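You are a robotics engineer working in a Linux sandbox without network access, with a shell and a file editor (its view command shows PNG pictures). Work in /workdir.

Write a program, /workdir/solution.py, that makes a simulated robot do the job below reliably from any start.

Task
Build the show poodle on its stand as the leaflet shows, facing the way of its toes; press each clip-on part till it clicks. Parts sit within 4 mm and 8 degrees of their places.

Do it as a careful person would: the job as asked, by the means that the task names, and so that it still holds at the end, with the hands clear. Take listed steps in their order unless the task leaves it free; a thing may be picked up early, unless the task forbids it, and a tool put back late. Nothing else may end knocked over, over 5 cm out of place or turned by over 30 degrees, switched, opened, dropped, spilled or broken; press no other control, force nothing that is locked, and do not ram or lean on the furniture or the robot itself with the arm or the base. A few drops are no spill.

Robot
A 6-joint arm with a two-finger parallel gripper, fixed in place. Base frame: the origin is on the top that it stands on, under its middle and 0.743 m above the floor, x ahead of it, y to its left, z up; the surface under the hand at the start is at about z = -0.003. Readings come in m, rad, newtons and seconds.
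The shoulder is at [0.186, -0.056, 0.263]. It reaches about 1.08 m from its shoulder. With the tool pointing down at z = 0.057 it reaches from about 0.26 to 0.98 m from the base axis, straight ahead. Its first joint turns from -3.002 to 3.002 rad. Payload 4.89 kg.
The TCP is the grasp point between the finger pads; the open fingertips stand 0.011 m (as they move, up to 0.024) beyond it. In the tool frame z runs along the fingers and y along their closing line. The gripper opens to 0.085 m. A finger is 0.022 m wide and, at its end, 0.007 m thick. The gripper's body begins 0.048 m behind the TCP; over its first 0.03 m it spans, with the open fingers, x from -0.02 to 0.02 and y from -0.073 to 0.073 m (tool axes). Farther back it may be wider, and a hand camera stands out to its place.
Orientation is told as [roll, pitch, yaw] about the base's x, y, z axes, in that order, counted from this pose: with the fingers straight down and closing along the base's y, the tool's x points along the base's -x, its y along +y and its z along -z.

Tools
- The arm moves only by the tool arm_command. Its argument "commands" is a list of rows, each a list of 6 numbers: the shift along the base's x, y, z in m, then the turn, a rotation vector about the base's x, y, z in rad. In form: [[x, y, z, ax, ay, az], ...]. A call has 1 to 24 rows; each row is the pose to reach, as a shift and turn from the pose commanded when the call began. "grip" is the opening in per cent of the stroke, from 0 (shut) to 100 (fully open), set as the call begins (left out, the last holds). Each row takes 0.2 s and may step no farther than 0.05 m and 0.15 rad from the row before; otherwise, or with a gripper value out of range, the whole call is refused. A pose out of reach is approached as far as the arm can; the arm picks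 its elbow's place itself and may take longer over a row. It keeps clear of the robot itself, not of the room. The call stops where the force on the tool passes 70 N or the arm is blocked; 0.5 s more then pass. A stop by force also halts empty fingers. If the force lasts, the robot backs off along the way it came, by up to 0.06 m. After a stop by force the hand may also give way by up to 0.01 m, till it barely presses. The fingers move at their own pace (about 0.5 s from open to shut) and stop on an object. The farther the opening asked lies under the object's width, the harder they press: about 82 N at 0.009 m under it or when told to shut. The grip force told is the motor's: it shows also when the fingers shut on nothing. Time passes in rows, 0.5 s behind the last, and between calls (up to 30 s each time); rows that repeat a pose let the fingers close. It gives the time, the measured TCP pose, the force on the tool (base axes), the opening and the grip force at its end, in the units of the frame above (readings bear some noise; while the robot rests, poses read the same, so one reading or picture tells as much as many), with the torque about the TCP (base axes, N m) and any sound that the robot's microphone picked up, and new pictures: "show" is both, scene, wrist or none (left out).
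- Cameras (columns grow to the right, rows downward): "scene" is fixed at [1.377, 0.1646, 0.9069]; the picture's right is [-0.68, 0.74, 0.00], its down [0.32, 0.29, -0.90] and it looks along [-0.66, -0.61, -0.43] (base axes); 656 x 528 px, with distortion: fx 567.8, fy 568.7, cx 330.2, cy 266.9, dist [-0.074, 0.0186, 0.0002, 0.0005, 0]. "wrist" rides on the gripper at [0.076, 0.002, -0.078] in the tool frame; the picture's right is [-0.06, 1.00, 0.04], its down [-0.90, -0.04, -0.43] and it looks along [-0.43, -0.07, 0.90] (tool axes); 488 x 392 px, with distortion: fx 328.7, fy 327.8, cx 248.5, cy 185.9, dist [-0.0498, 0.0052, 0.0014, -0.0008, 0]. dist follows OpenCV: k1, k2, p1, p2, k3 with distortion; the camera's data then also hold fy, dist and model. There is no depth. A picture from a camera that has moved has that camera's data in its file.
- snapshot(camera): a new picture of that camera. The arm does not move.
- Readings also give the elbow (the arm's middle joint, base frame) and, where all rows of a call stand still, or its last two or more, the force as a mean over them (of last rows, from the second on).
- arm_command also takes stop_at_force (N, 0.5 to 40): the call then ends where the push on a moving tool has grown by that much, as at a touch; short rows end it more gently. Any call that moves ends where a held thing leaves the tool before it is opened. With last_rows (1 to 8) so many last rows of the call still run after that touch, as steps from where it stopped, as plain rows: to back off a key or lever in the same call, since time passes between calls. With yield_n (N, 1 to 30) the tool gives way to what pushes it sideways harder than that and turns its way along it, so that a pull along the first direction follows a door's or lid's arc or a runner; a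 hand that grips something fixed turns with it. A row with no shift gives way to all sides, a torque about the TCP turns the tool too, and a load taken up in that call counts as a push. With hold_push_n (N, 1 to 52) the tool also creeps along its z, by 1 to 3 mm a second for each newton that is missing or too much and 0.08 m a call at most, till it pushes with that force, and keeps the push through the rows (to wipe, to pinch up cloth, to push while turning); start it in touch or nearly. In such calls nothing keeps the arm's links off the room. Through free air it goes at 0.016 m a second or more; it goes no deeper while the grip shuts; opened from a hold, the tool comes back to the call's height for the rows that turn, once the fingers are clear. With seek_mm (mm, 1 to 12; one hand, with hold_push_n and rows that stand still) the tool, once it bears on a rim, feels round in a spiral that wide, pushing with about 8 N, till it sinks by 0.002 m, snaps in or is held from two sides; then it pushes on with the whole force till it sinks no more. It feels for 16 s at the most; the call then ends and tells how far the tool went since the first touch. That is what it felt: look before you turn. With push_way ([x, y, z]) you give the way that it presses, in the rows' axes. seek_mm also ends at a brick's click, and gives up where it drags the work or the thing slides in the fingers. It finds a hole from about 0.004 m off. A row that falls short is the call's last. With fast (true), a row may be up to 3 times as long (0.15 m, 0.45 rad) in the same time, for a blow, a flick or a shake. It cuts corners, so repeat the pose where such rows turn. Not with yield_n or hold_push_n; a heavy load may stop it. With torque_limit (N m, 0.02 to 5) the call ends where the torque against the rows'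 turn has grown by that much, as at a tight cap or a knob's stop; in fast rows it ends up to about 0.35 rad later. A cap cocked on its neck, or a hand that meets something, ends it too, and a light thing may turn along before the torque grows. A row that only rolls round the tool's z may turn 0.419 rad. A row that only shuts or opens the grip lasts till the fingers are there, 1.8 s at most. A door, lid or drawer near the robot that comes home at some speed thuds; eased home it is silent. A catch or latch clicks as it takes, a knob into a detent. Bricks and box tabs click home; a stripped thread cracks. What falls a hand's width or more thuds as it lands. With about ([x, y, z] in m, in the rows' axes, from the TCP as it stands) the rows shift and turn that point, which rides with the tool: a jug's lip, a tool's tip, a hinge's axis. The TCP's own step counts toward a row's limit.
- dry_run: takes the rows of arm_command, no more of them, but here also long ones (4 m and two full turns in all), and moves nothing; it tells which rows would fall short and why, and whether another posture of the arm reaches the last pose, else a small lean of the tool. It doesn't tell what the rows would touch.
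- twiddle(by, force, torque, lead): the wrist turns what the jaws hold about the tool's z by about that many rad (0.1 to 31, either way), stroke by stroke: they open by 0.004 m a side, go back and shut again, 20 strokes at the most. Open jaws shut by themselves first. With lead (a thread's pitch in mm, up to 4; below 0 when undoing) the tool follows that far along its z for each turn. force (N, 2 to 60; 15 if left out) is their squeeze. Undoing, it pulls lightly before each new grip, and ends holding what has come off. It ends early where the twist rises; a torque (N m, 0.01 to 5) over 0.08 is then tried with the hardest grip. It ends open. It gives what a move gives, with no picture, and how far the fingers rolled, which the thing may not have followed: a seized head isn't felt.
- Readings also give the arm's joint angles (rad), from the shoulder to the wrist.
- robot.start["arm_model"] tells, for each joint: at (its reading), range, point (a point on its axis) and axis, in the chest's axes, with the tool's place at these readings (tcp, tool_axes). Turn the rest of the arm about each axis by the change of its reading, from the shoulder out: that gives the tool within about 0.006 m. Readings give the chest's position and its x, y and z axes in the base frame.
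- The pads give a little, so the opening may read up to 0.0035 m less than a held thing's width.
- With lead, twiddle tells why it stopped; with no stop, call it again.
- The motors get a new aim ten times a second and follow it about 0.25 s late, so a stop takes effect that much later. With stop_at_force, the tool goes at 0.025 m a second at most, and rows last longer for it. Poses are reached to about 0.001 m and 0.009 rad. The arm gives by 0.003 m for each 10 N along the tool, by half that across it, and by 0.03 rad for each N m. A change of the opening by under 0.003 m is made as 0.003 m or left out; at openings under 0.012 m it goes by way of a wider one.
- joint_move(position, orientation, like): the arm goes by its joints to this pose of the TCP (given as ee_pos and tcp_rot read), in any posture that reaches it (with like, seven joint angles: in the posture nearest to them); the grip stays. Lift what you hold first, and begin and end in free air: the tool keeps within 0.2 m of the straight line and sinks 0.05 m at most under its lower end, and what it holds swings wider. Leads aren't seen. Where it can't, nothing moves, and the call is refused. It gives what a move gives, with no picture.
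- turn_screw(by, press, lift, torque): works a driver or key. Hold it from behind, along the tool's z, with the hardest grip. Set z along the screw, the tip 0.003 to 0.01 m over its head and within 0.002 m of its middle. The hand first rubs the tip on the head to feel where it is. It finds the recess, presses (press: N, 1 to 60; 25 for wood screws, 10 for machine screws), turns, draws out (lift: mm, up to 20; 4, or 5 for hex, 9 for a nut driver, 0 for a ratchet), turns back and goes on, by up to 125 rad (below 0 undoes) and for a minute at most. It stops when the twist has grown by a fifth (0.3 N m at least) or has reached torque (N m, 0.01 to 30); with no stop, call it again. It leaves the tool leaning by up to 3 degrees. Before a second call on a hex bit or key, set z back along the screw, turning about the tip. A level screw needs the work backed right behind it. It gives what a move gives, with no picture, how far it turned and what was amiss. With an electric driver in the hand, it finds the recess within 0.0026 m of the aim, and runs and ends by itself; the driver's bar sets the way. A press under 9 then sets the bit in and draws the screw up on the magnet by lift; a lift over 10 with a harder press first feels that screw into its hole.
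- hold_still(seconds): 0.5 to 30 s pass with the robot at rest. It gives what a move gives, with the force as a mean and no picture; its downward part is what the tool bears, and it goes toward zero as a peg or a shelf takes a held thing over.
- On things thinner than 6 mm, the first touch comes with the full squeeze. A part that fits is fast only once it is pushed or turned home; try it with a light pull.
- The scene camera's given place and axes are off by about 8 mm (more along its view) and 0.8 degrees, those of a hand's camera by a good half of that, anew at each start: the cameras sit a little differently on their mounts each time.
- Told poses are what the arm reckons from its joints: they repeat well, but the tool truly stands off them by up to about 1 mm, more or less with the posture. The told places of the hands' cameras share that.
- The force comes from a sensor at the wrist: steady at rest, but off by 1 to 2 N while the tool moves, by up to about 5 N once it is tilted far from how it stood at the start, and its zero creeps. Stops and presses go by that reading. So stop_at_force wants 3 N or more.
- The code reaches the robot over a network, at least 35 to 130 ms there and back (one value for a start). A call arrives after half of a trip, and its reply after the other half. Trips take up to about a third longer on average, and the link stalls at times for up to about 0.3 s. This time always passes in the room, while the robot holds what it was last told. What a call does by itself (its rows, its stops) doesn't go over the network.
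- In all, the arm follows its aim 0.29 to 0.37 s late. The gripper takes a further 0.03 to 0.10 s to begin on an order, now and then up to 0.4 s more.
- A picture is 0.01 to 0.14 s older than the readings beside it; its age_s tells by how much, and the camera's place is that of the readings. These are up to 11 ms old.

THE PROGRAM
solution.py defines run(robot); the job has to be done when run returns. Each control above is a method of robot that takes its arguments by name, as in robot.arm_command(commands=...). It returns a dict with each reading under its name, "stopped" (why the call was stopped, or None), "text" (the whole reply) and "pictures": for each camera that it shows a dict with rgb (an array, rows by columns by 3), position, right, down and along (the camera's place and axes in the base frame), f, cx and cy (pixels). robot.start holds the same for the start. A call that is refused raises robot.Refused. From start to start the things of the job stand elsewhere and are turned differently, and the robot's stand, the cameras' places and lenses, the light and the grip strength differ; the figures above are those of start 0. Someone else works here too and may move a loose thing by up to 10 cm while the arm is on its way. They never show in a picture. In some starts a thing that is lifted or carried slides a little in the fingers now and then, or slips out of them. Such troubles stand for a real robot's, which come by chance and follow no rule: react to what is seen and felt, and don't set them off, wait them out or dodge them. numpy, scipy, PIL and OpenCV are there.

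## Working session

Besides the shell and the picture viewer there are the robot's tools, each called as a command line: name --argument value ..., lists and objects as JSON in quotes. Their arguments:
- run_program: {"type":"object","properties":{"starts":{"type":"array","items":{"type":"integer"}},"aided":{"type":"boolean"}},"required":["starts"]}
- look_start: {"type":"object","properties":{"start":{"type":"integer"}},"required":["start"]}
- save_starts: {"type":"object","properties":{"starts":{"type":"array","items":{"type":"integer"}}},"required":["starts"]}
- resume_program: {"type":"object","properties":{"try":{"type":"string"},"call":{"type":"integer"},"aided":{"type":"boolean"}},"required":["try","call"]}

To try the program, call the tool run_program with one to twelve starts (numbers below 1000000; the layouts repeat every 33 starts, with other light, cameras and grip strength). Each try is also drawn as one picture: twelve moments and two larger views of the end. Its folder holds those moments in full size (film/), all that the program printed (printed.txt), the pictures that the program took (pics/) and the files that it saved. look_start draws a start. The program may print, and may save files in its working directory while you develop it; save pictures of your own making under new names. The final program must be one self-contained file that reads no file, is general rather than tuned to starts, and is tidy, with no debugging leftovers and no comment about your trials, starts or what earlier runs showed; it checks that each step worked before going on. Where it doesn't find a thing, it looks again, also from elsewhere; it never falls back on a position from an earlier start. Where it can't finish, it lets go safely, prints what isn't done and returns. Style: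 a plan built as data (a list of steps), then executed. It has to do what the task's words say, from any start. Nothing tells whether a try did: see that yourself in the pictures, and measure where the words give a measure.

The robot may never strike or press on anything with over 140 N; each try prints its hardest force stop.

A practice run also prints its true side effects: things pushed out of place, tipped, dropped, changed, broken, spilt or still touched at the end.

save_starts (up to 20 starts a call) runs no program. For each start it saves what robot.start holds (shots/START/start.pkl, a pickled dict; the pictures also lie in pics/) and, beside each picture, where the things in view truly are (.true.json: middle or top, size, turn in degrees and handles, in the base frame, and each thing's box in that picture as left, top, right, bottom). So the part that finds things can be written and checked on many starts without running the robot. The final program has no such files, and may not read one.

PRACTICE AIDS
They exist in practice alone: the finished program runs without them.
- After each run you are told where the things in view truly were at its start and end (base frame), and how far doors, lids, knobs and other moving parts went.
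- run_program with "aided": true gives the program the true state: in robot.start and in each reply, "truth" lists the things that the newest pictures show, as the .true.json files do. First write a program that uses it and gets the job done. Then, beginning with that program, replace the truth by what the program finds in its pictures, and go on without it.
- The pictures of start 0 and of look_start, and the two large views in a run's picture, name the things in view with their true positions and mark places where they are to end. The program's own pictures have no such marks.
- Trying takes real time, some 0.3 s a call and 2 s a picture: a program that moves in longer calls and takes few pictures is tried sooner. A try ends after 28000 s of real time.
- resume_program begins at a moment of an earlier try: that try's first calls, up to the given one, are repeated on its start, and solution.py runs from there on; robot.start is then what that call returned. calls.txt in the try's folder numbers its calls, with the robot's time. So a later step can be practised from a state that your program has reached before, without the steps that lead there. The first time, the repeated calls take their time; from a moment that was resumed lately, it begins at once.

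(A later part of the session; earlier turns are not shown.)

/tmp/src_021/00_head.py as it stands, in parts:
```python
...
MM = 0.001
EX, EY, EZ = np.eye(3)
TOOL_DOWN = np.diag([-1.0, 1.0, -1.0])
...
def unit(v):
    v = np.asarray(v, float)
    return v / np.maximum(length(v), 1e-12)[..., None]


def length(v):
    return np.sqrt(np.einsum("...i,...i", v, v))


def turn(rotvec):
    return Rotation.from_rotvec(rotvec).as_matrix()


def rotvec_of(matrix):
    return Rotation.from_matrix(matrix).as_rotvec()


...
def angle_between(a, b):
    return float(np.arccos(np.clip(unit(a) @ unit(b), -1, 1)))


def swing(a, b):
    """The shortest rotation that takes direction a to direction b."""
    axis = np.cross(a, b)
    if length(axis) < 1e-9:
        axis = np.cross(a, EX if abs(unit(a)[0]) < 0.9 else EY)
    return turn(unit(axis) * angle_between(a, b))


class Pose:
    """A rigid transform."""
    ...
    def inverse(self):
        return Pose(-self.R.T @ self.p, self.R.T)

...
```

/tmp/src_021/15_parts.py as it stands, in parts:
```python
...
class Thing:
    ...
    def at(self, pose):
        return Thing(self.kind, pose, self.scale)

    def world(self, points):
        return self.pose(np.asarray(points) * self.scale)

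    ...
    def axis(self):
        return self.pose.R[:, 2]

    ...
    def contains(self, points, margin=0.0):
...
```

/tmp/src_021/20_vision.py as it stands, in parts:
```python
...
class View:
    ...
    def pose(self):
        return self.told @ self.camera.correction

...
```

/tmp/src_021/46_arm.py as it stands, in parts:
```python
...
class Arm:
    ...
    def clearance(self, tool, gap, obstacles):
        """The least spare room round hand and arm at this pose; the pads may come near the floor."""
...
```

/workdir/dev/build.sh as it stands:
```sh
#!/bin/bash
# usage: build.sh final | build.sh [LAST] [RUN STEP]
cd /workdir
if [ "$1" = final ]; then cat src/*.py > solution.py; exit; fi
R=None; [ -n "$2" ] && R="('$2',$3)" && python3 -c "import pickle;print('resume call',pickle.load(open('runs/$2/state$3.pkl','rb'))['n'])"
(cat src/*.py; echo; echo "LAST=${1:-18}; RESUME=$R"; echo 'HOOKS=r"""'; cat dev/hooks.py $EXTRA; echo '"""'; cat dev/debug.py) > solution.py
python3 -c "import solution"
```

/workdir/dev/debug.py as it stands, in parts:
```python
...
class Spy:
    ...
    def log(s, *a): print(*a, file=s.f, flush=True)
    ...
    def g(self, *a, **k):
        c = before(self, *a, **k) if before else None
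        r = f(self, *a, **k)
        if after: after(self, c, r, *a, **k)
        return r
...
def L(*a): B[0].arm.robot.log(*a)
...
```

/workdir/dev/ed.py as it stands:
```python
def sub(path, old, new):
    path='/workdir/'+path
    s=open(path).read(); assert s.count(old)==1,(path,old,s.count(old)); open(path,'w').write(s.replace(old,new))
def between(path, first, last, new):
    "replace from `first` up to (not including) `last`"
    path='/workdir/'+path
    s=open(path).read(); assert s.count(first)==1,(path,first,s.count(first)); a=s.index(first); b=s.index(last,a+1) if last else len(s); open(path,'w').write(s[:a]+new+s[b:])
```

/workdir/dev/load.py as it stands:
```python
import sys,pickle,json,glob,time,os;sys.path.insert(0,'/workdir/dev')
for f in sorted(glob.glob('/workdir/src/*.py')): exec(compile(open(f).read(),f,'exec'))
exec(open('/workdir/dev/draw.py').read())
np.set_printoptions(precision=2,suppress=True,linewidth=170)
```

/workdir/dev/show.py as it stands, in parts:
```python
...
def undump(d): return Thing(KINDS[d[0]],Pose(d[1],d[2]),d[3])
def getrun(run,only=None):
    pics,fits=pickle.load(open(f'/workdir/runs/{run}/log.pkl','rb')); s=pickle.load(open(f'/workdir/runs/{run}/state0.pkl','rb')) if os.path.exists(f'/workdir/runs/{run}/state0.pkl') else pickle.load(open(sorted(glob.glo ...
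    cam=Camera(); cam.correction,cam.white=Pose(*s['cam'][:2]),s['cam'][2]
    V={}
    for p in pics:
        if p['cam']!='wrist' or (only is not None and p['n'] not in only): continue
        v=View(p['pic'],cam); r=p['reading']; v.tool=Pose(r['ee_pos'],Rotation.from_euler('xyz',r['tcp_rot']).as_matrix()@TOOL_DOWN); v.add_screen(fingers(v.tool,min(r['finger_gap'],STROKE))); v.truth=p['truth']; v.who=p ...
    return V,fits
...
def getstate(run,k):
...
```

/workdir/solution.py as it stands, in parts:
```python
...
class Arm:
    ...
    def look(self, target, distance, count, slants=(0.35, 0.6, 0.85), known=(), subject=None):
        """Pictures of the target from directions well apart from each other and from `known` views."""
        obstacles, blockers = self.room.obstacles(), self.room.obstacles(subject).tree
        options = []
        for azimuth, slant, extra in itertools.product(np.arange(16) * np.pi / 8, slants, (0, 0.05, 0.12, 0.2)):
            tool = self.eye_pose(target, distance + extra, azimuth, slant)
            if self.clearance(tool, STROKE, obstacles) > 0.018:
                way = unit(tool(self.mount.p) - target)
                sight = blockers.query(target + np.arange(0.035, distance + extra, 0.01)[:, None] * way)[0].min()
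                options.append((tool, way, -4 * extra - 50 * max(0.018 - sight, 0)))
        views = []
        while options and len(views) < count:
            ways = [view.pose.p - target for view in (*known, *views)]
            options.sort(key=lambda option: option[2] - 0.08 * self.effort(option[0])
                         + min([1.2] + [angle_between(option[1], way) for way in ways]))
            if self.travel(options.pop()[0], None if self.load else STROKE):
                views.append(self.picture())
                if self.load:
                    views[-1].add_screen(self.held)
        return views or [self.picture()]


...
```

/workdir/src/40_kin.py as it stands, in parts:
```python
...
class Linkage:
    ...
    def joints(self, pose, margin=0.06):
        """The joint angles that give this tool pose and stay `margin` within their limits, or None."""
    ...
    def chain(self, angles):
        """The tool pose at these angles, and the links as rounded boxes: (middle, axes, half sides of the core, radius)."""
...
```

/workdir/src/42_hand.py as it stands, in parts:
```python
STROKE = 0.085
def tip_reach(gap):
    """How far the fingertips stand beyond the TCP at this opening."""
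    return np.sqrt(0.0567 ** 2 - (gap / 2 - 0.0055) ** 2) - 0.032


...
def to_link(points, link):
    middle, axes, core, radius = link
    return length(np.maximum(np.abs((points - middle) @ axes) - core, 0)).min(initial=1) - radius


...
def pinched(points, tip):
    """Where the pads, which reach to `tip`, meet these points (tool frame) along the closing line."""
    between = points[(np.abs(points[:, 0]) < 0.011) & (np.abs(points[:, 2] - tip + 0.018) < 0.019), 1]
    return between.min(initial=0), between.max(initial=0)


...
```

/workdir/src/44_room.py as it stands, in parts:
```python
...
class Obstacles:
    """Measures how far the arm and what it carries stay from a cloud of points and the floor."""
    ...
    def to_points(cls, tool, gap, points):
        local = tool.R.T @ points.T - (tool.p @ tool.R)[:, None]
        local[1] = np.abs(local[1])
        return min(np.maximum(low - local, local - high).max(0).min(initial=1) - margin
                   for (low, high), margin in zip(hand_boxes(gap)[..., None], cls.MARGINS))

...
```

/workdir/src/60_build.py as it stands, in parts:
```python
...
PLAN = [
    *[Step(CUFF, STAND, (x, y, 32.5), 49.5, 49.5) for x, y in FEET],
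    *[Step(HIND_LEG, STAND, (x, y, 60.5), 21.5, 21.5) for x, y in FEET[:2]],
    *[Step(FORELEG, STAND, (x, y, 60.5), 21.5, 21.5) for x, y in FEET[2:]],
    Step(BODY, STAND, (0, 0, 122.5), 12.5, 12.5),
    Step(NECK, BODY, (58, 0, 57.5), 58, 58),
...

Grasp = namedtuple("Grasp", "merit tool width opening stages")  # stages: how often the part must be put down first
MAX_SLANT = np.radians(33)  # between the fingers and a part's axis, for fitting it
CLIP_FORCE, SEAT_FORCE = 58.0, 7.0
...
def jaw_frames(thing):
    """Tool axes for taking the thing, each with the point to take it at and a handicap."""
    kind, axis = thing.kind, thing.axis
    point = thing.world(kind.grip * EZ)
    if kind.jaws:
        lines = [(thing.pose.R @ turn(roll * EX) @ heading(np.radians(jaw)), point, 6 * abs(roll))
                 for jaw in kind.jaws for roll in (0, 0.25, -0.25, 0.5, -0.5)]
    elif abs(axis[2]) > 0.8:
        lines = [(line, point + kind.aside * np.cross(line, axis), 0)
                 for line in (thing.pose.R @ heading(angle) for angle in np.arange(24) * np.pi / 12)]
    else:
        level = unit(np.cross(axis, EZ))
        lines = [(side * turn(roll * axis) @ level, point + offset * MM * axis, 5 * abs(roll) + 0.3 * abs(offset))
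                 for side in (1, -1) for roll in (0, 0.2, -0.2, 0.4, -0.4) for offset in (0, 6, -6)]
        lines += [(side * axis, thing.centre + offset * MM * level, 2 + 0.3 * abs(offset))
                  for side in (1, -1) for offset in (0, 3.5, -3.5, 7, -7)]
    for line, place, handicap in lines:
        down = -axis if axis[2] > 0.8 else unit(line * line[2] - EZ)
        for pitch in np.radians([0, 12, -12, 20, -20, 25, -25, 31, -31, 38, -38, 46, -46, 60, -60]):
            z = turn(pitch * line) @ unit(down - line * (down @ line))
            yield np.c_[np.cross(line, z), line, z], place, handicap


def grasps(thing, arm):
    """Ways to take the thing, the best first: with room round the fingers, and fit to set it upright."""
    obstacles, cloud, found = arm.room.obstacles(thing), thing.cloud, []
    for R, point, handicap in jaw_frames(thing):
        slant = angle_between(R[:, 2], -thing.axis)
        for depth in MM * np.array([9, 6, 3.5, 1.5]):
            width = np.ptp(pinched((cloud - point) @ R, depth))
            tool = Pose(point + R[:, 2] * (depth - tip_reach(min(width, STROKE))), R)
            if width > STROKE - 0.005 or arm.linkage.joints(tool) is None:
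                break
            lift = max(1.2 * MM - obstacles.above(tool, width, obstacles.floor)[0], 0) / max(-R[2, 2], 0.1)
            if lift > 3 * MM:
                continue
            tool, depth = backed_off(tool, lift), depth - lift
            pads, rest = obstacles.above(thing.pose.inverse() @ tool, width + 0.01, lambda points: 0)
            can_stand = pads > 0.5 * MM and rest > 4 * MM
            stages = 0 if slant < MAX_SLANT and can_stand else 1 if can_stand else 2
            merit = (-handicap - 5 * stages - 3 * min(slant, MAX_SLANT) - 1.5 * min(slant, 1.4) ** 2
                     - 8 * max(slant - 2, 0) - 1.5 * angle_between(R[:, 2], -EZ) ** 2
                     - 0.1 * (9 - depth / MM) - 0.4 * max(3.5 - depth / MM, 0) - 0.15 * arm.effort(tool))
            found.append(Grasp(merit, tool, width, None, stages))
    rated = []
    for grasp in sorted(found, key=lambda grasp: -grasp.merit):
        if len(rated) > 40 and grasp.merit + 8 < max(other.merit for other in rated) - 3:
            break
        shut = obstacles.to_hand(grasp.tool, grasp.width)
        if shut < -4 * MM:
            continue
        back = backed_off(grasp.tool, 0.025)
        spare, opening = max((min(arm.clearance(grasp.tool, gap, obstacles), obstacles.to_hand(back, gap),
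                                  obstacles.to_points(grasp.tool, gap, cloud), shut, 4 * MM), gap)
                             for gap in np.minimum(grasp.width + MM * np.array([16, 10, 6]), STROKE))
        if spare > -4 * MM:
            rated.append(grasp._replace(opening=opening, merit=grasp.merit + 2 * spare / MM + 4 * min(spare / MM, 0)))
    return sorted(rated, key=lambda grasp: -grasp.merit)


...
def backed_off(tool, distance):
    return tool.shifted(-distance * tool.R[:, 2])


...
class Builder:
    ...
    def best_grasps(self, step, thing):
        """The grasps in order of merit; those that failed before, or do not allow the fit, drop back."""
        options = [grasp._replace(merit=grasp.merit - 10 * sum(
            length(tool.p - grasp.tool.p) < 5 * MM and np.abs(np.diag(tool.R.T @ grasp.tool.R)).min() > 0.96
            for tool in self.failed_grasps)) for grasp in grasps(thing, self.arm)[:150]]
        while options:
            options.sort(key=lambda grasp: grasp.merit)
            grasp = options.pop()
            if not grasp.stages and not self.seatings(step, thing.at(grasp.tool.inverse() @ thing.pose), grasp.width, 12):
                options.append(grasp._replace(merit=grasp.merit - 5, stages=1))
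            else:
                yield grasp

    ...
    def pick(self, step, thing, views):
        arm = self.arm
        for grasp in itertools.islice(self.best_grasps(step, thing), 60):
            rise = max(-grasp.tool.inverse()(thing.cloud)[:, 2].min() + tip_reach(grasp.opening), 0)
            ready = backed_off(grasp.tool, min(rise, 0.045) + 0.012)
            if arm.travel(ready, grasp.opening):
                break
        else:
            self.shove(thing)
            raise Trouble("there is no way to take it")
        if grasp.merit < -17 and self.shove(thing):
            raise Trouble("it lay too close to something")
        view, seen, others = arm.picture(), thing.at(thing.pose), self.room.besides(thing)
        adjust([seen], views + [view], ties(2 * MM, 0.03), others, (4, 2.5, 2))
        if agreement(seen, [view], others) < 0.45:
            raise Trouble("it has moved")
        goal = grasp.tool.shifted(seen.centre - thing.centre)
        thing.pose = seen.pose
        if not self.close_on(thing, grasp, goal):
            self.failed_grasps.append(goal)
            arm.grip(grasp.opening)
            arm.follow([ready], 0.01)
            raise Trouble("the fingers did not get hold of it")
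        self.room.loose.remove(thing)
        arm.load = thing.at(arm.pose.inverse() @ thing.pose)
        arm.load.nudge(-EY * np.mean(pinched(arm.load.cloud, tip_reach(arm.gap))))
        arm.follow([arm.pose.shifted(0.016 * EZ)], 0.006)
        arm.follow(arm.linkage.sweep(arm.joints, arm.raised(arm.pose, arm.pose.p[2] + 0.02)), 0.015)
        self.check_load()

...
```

```bash
cd /workdir && cat > /tmp/e.py <<'E'
exec(open('/workdir/dev/ed.py').read())
b='src/60_build.py'
sub(b,'''Grasp = namedtuple("Grasp", "merit tool width opening stages")  # stages: how often the part must be put down first
''','''# stages: how often the part must be put down before it can be fitted; swivel: how the shutting fingers move it.
Grasp = namedtuple("Grasp", "merit tool width opening stages swivel")
''')
sub(b,'''5 * abs(roll) + 0.3 * abs(offset))
                 for side in (1, -1) for roll in (0, 0.2, -0.2, 0.4, -0.4) for offset in (0, 6, -6)]''','''5 * abs(roll) + 0.7 * abs(offset) ** 0.5)
                 for side in (1, -1) for roll in (0, 0.2, -0.2, 0.4, -0.4)
                 for offset in (0, 6, -6, -26, -38) if offset * MM > -0.9 * kind.grip]''')
between(b,"def grasps(thing, arm):","        for depth in",'''def grasps(lying, arm, yaw=0.0):
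    """Ways to take a thing, the best first: with room round the fingers, and fit to set it upright.

    With `yaw`, the fingers come askew and turn the thing by that much as they shut.
    """
    pivot, obstacles, found = lying.world(lying.kind.grip * EZ), arm.room.obstacles(lying), []
    swivel = Pose(pivot, turn(yaw * EZ)) @ Pose(-pivot)
    thing = lying.at(swivel @ lying.pose)
    cloud, before = thing.cloud, lying.cloud
    if yaw and thing.contains(obstacles.points, -MM).any():
        return []
    for R, point, handicap in jaw_frames(thing):
        if yaw and abs(R[:, 1] @ thing.axis) > 0.5:
            continue
        slant = angle_between(R[:, 2], -thing.axis)
''')
sub(b,"(-handicap - 5 * stages","(-handicap - 8 * abs(yaw) - 5 * stages")
sub(b,"None, stages))","None, stages, swivel))")
between(b,"        back = backed_off(grasp.tool, 0.025)","        if spare > -4",'''        back = backed_off(grasp.tool, 0.03)
        span = 2 * np.abs(pinched(grasp.tool.inverse()(before), tip_reach(grasp.width))).max()
        spare, opening = max((min(arm.clearance(grasp.tool, gap, obstacles), arm.clearance(back, gap, obstacles),
                                  obstacles.to_points(grasp.tool, gap, before), shut, 4 * MM), gap)
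                             for gap in np.minimum(span + MM * np.array([16, 10, 6]), STROKE))
''')
between(b,'''        options = [grasp._replace(merit=grasp.merit - 10''',"        while options:",'''        options = []
        for yaw in (0, 0.4, -0.4, 0.75, -0.75) if abs(thing.axis[2]) < 0.3 and not thing.kind.jaws else (0,):
            if all(grasp.merit < -9 - 8 * abs(yaw) for grasp in options):
                options += [grasp._replace(merit=grasp.merit - 10 * sum(
                    length(tool.p - grasp.tool.p) < 5 * MM and np.abs(np.diag(tool.R.T @ grasp.tool.R)).min() > 0.96
                    for tool in self.failed_grasps)) for grasp in grasps(thing, self.arm, yaw)[:150]]
''')
sub(b,"arm.load = thing.at(arm.pose.inverse() @ thing.pose)","arm.load = thing.at(arm.pose.inverse() @ grasp.swivel @ thing.pose)")
E
python3 /tmp/e.py; cat > dev/cramped.py <<'E'
# usage: cramped.py RUN STEP [RUN STEP..]: best grasps for each measure of that step
__name__='x'; exec(open('/workdir/dev/show.py').read())
for run,k in zip(sys.argv[1::2],sys.argv[2::2]):
    k=int(k); b=getstate(run,k); pics,fits=pickle.load(open(f'/workdir/runs/{run}/log.pkl','rb'))
    n0=pickle.load(open(f'/workdir/runs/{run}/state{k}.pkl','rb'))['n']; p1=f'/workdir/runs/{run}/state{k+1}.pkl'; n1=pickle.load(open(p1,'rb'))['n'] if os.path.exists(p1) else 1e9
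    for f in [f for f in fits if f[1]=='measure' and n0<f[0]<n1]:
        t=undump(f[2]); b.room.loose=[undump(d) for d in f[3]][len(b.room.built):]+[t]; b.arm.reading=[p for p in pics if p['n']<=f[0]][-1]['reading']
        t0=time.time(); G=list(itertools.islice(b.best_grasps(PLAN[k],t),3))
        print(run,f[0],t.kind.name,(t.centre*1e3).round(),'%.1fs'%(time.time()-t0),[ 'm%.1f w%.0f o%.0f s%d yaw%.2f tilt%.0f'%(g.merit,g.width*1e3,g.opening*1e3,g.stages,rotvec_of(g.swivel.R)[2],np.degrees(angle_between(g.tool.R[:,2],-EZ))) for g in G])
E
python3 dev/cramped.py 021_start32 6 021_start6 6 021_start6 7 021_start25 4
```

```text
021_start32 369 foreleg [ 149. -859.   11.] 9.8s ['m-12.9 w23 o47 s2 yaw-0.40 tilt12', 'm-14.5 w23 o47 s2 yaw-0.40 tilt12', 'm-14.7 w23 o47 s2 yaw-0.40 tilt12']
021_start32 384 foreleg [ 149. -859.   11.] 8.7s ['m-12.9 w23 o47 s2 yaw-0.40 tilt12', 'm-14.5 w23 o47 s2 yaw-0.40 tilt12', 'm-14.6 w23 o47 s2 yaw-0.40 tilt12']
021_start32 403 foreleg [ 120. -774.   10.] 5.5s ['m-15.9 w19 o35 s2 yaw0.00 tilt23', 'm-16.3 w20 o35 s2 yaw0.00 tilt23', 'm-19.9 w79 o85 s2 yaw0.00 tilt31']
021_start32 418 foreleg [ 118. -767.   10.] 4.8s ['m-21.2 w18 o24 s2 yaw0.00 tilt26', 'm-21.5 w18 o24 s2 yaw0.00 tilt26', 'm-23.2 w18 o73 s2 yaw-0.40 tilt23']
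021_start32 446 foreleg [ 123. -770.   10.] 5.3s ['m-22.8 w18 o24 s2 yaw0.00 tilt26', 'm-23.3 w23 o76 s2 yaw-0.75 tilt27', 'm-23.6 w18 o72 s2 yaw-0.40 tilt23']
021_start32 475 foreleg [ 135. -779.   11.] 4.0s ['m-14.1 w22 o51 s2 yaw-0.40 tilt25', 'm-14.7 w23 o51 s2 yaw-0.40 tilt25', 'm-18.3 w23 o51 s2 yaw-0.40 tilt25']
021_start32 502 foreleg [ 136. -780.   11.] 4.4s ['m-13.5 w22 o50 s2 yaw-0.40 tilt25', 'm-16.3 w22 o50 s2 yaw-0.40 tilt25', 'm-16.4 w22 o50 s2 yaw-0.40 tilt25']
021_start32 528 foreleg [ 134. -781.   10.] 6.1s ['m-15.1 w22 o50 s2 yaw-0.40 tilt25', 'm-15.4 w22 o50 s2 yaw-0.40 tilt25', 'm-16.9 w23 o47 s2 yaw-0.40 tilt25']
021_start32 554 foreleg [ 134. -780.   10.] 4.2s ['m-14.5 w23 o50 s2 yaw-0.40 tilt25', 'm-15.7 w23 o50 s2 yaw-0.40 tilt25', 'm-17.6 w23 o47 s2 yaw-0.40 tilt25']
021_start32 580 foreleg [ 134. -780.   10.] 3.9s ['m-14.3 w23 o50 s2 yaw-0.40 tilt25', 'm-16.3 w23 o50 s2 yaw-0.40 tilt25', 'm-17.5 w22 o50 s2 yaw-0.40 tilt25']
021_start32 607 foreleg [ 136. -780.   10.] 3.8s ['m-12.8 w22 o50 s2 yaw-0.40 tilt25', 'm-15.6 w22 o50 s2 yaw-0.40 tilt25', 'm-16.2 w22 o50 s2 yaw-0.40 tilt25']
021_start32 632 foreleg [ 135. -780.   10.] 3.5s ['m-13.4 w23 o51 s2 yaw-0.40 tilt25', 'm-14.8 w22 o51 s2 yaw-0.40 tilt25', 'm-16.6 w23 o51 s2 yaw-0.40 tilt25']
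021_start32 658 foreleg [ 135. -780.   10.] 3.8s ['m-13.0 w22 o51 s2 yaw-0.40 tilt25', 'm-15.3 w22 o51 s2 yaw-0.40 tilt25', 'm-16.4 w23 o51 s2 yaw-0.40 tilt25']
021_start32 683 foreleg [ 136. -780.   10.] 3.7s ['m-12.8 w22 o50 s2 yaw-0.40 tilt25', 'm-15.9 w22 o50 s2 yaw-0.40 tilt25', 'm-16.0 w22 o50 s2 yaw-0.40 tilt25']
021_start32 710 foreleg [ 133. -781.   10.] 4.0s ['m-14.5 w22 o50 s2 yaw-0.40 tilt25', 'm-16.1 w22 o50 s2 yaw-0.40 tilt25', 'm-17.7 w23 o47 s2 yaw-0.40 tilt25']
021_start32 737 foreleg [ 133. -781.   10.] 5.7s ['m-15.5 w22 o51 s2 yaw-0.40 tilt25', 'm-16.2 w22 o51 s2 yaw-0.40 tilt25', 'm-17.8 w23 o47 s2 yaw-0.40 tilt25']
021_start6 346 foreleg [ 449. -699.    3.] 0.9s []
021_start6 373 foreleg [ 451. -647.    2.] 1.6s ['m-36.0 w16 o23 s2 yaw0.00 tilt23', 'm-36.5 w16 o23 s2 yaw0.00 tilt23']
021_start6 401 foreleg [ 477. -602.   10.] 3.9s ['m-8.0 w21 o31 s1 yaw0.00 tilt26', 'm-9.0 w21 o31 s1 yaw0.00 tilt26', 'm-9.3 w21 o31 s1 yaw0.00 tilt26']
021_start6 416 foreleg [ 477. -604.   10.] 5.4s ['m-10.0 w21 o27 s1 yaw0.00 tilt26', 'm-10.3 w21 o27 s1 yaw0.00 tilt26', 'm-11.3 w21 o27 s1 yaw0.00 tilt26']
021_start6 432 foreleg [ 477. -606.   10.] 5.5s ['m-10.1 w21 o27 s1 yaw0.00 tilt26', 'm-10.4 w21 o27 s1 yaw0.00 tilt26', 'm-11.4 w21 o27 s1 yaw0.00 tilt26']
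021_start6 457 foreleg [ 682. -379.    3.] 1.1s ['m-1.3 w21 o37 s1 yaw0.00 tilt31', 'm-1.4 w21 o37 s1 yaw0.00 tilt31', 'm-1.4 w21 o37 s1 yaw0.00 tilt25']
021_start6 480 foreleg [ 679. -381.   29.] 3.8s ['m7.9 w21 o37 s0 yaw0.00 tilt0', 'm7.9 w21 o37 s0 yaw0.00 tilt0', 'm7.9 w21 o37 s0 yaw0.00 tilt0']
021_start6 656 foreleg [ 451. -645.    3.] 1.6s ['m-28.6 w16 o22 s2 yaw0.00 tilt23', 'm-28.6 w16 o22 s2 yaw0.00 tilt23', 'm-29.0 w16 o22 s2 yaw0.00 tilt23']
021_start6 680 foreleg [ 453. -639.    2.] 1.4s ['m-24.6 w16 o23 s2 yaw0.00 tilt23', 'm-24.6 w16 o23 s2 yaw0.00 tilt23', 'm-25.0 w16 o23 s2 yaw0.00 tilt23']
021_start6 708 foreleg [ 454. -630.    3.] 2.1s ['m-20.4 w16 o23 s2 yaw0.00 tilt26', 'm-20.5 w16 o23 s2 yaw0.00 tilt26', 'm-25.7 w18 o24 s2 yaw0.00 tilt26']
021_start6 734 foreleg [ 452. -626.    2.] 3.5s ['m-34.3 w18 o24 s2 yaw0.00 tilt23', 'm-34.7 w18 o24 s2 yaw0.00 tilt23', 'm-40.4 w16 o27 s2 yaw0.00 tilt23']
021_start6 759 foreleg [ 455. -617.    3.] 5.2s ['m-18.6 w18 o24 s2 yaw0.00 tilt23', 'm-18.6 w18 o24 s2 yaw0.00 tilt23', 'm-18.8 w18 o24 s2 yaw0.00 tilt23']
021_start6 789 foreleg [ 455. -616.    5.] 5.0s ['m-7.9 w21 o44 s1 yaw0.40 tilt31', 'm-8.4 w21 o44 s1 yaw0.40 tilt31', 'm-9.0 w21 o45 s1 yaw0.40 tilt31']
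021_start6 805 foreleg [ 454. -616.    3.] 4.9s ['m-19.6 w18 o24 s2 yaw0.00 tilt26', 'm-20.1 w18 o24 s2 yaw0.00 tilt26', 'm-30.0 w21 o27 s1 yaw0.00 tilt26']
021_start6 833 foreleg [ 666. -655.    8.] 0.6s []
021_start6 843 foreleg [ 666. -655.    8.] 0.6s []
021_start6 869 foreleg [ 452. -612.    2.] 6.1s ['m-19.8 w18 o24 s2 yaw0.00 tilt26', 'm-20.3 w18 o24 s2 yaw0.00 tilt26', 'm-26.4 w17 o16 s2 yaw-0.75 tilt27']
021_start6 897 foreleg [ 559. -621.   36.] 3.3s ['m7.9 w21 o37 s0 yaw0.00 tilt0', 'm7.9 w21 o37 s0 yaw0.00 tilt0', 'm7.9 w21 o37 s0 yaw0.00 tilt0']
021_start25 267 hind leg [ 416. -851.   10.] 19.9s ['m-37.8 w35 o53 s2 yaw-0.40 tilt16', 'm-37.9 w35 o53 s2 yaw-0.40 tilt16', 'm-38.0 w35 o53 s2 yaw-0.40 tilt16']
021_start25 298 hind leg [ 410. -714.   10.] 4.0s ['m-31.1 w35 o51 s1 yaw0.00 tilt30', 'm-32.0 w35 o51 s1 yaw0.00 tilt30', 'm-34.4 w35 o51 s1 yaw0.00 tilt30']
021_start25 323 hind leg [ 470. -105.   43.] 3.2s ['m7.9 w35 o51 s0 yaw0.00 tilt0', 'm7.9 w35 o51 s0 yaw0.00 tilt0', 'm7.9 w35 o51 s0 yaw0.00 tilt0']
```

```bash
cd /workdir && cat > /tmp/m1.py <<'E'
__name__='x'; exec(open('/workdir/dev/show.py').read())
for run,k,P in (('021_start6',6,(449,-699,3)),('021_start25',4,(416,-851,10)),('021_start25',4,(410,-714,10)),('021_start32',6,(120,-774,10))):
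    b=getstate(run,k); L=b.room.leaflet; ob=Obstacles(L.cloud,b.room.floor); Q=L.kind.points; top=Q[Q[:,2]>Q[:,2].max()-1e-6]
    print(run,P,'top edge',L.world(top[top[:,0].argmin()])*1e3,L.world(top[top[:,0].argmax()])*1e3)
    print('rows: wrist toward +y .. -y ; cols: wrist toward -x .. +x (deg -60..60 step 5)')
    for ty in range(60,-61,-5):
        s=''
        for tx in range(-60,61,5):
            v=np.radians([tx,ty,0]); t=length(v); z=-(np.cos(t)*EZ+np.sin(t)*unit(v)); R=swing(-EZ,z)@TOOL_DOWN
            j=b.arm.linkage.joints(Pose(np.array(P)*MM-z*0.016,R))
            if j is None: s+=' '; continue
            d=[to_link(ob.points,l)-0.006 for l in b.arm.linkage.chain(j)[1]]
            s+='.' if min(d)>0 else str(np.argmin(d))
        print('%4d'%ty,s[:12]+'|'+s[12]+'|'+s[13:])
E
python3 /tmp/m1.py > /tmp/o.txt; paste <(sed -n 3,27p /tmp/o.txt) <(sed -n 30,54p /tmp/o.txt) <(sed -n 57,81p /tmp/o.txt) <(sed -n 84,108p /tmp/o.txt); grep top /tmp/o.txt
```

```text
  60 333333333322|2|2222222221  	  60 444423423333|2|222222222   	  60 333322223332|2|2222222222  	  60 000444444443|2|222224324344
  55 333222433322|2|2222222111  	  55 343424424332|2|222222222   	  55 333332233322|2|2222222222  	  55 000444444443|2|222433433334
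  50 333222433222|2|2222221111  	  50 434224243332|2|2222222222  	  50 433222242322|2|22222221111 	  50 0..444444444|2|222422343344
  45 432222422222|2|22222111111 	  45 433444443322|2|2222222211  	  45 342222233222|2|22222211111 	  45 ....44444444|2|224333324244
  40 224242332222|2|2222111111..	  40 333242443322|2|2222222111  	  40 332222232222|2|222221111111	  40 ....44444443|2|244333342222
  35 424224332222|2|222111111...	  35 333343442322|2|2222221111  	  35 334222433222|2|22221111111.	  35 ....44444444|2|222322424424
  30 344224332222|2|22211111....	  30 333322223222|2|222221111   	  30 333422432222|2|222111111...	  30 ....44444443|2|423442242422
  25 434424332222|2|2211111.....	  25 333333332222|2|22221111    	  25 433342232222|2|22211111....	  25 ....44444444|2|434242242222
  20 433442322222|2|221111......	  20 333332333222|2|2221111     	  20 444422432222|2|2221111.....	  20 .....4444444|2|222222222222
  15 333342322222|2|221111......	  15 333333222222|2|22111       	  15 444342422222|2|2211111.....	  15 .....4444444|4|444244222222
  10 332323322222|2|22111...... 	  10 333332333222|1|111         	  10 444334242222|2|221111......	  10 .....4444443|3|422222222222
   5 333322222222|2|21111.....  	   5 033333333211|1|1           	   5 444444422222|2|221111....1 	   5 ......444433|3|222222222222
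   0 333332322222|2|11111...1   	   0 033333333311| |            	   0 444432322222|2|221111...1  	   0 .......44333|2|222222222222
  -5 333322322222|1|11111111    	  -5 0000333000  | |            	  -5 444332322222|2|221111111   	  -5 ........3333|2|222222222222
 -10 333333332211|1|111111      	 -10 000000      | |            	 -10 443332222222|2|2211111     	 -10 ........3333|2|222222222222
 -15 333333333111|1|11111       	 -15             | |            	 -15 443333222222|2|21111       	 -15 0.......3333|2|222222222111
 -20 33333333.111|1|111         	 -20             | |            	 -20 433333222222|1|111         	 -20 000.....3333|3|22111111111 
 -25 ...33....111|1|1           	 -25             | |            	 -25 .33333332211|1|1           	 -25  00000....33|3|31111111    
 -30 0........111| |            	 -30             | |            	 -30 .33333333111| |            	 -30       000000|0|0           
 -35 000000000   | |            	 -35             | |            	 -35 000333300   | |            	 -35             | |            
 -40 000000      | |            	 -40             | |            	 -40 00000       | |            	 -40             | |            
 -45             | |            	 -45             | |            	 -45             | |            	 -45             | |            
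 -50             | |            	 -50             | |            	 -50             | |            	 -50             | |            
 -55             | |            	 -55             | |            	 -55             | |            	 -55             | |            
 -60             | |            	 -60             | |            	 -60             | |            	 -60             | |            
021_start6 (449, -699, 3) top edge [ 287.5  -628.9   260.61] [ 178.03 -213.07  260.61]
021_start25 (416, -851, 10) top edge [ 276.27 -706.01  263.81] [ 188.99 -273.76  263.81]
021_start25 (410, -714, 10) top edge [ 276.27 -706.01  263.81] [ 188.99 -273.76  263.81]
021_start32 (120, -774, 10) top edge [ 117.44 -731.49  267.46] [ 165.19 -298.    267.46]
```

```bash
cd /workdir && ls -d runs/*/state0.pkl | sed 's/runs\///; s/\/state0.pkl//' | tr '\n' ' '; echo; ls runs | tr '\n' ' '; ls shots | tr '\n' ' '; ls dev; cat runs/021_start25/printed.txt | tail -30 | cut -c1-250
```

```text
008_start0 009_start0 009_start1 018_start1 018_start2 018_start4 018_start7 019_start1 019_start28 019_start29 019_start3 019_start32 019_start4 019_start7 021_start2 021_start25 021_start3 021_start32 021_start4 021_start5 021_start6 021_start7 021_start8 021_start9 
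004_start0 005_start0 006_start0 007_start2 007_start25 007_start28 007_start4 007_start7 007_start9 008_start0 009_start0 009_start1 010_start0 011_start0 012_start0 013_start0 014_start0 015_start0 016_start0 017_start0 018_start1 018_start2 018_start4 018_start7 019_start1 019_start2 019_start25 019_start28 019_start29 019_start3 019_start32 019_start4 019_start7 019_start9 020_start1 021_start2 021_start25 021_start3 021_start32 021_start4 021_start5 021_start6 021_start7 021_start8 021_start9 022_start7 0 1 10 11 12 14 15 16 17 18 19 2 20 21 22 23 24 25 26 27 28 29 3 30 31 32 4 5 6 7 8 9 brief.py
build.sh
cramped.py
debug.py
draw.py
ed.py
exp_survey.py
fitshape.py
geo.py
hooks.py
lib0.py
load.py
mont.py
moves.py
show.py
slips.py
t_find.py
things0.py
tr.py
The poodle is built, and every clip-on part has clicked.
```

```bash
cd /workdir && dev/build.sh 0
```

```text
(no output)
```

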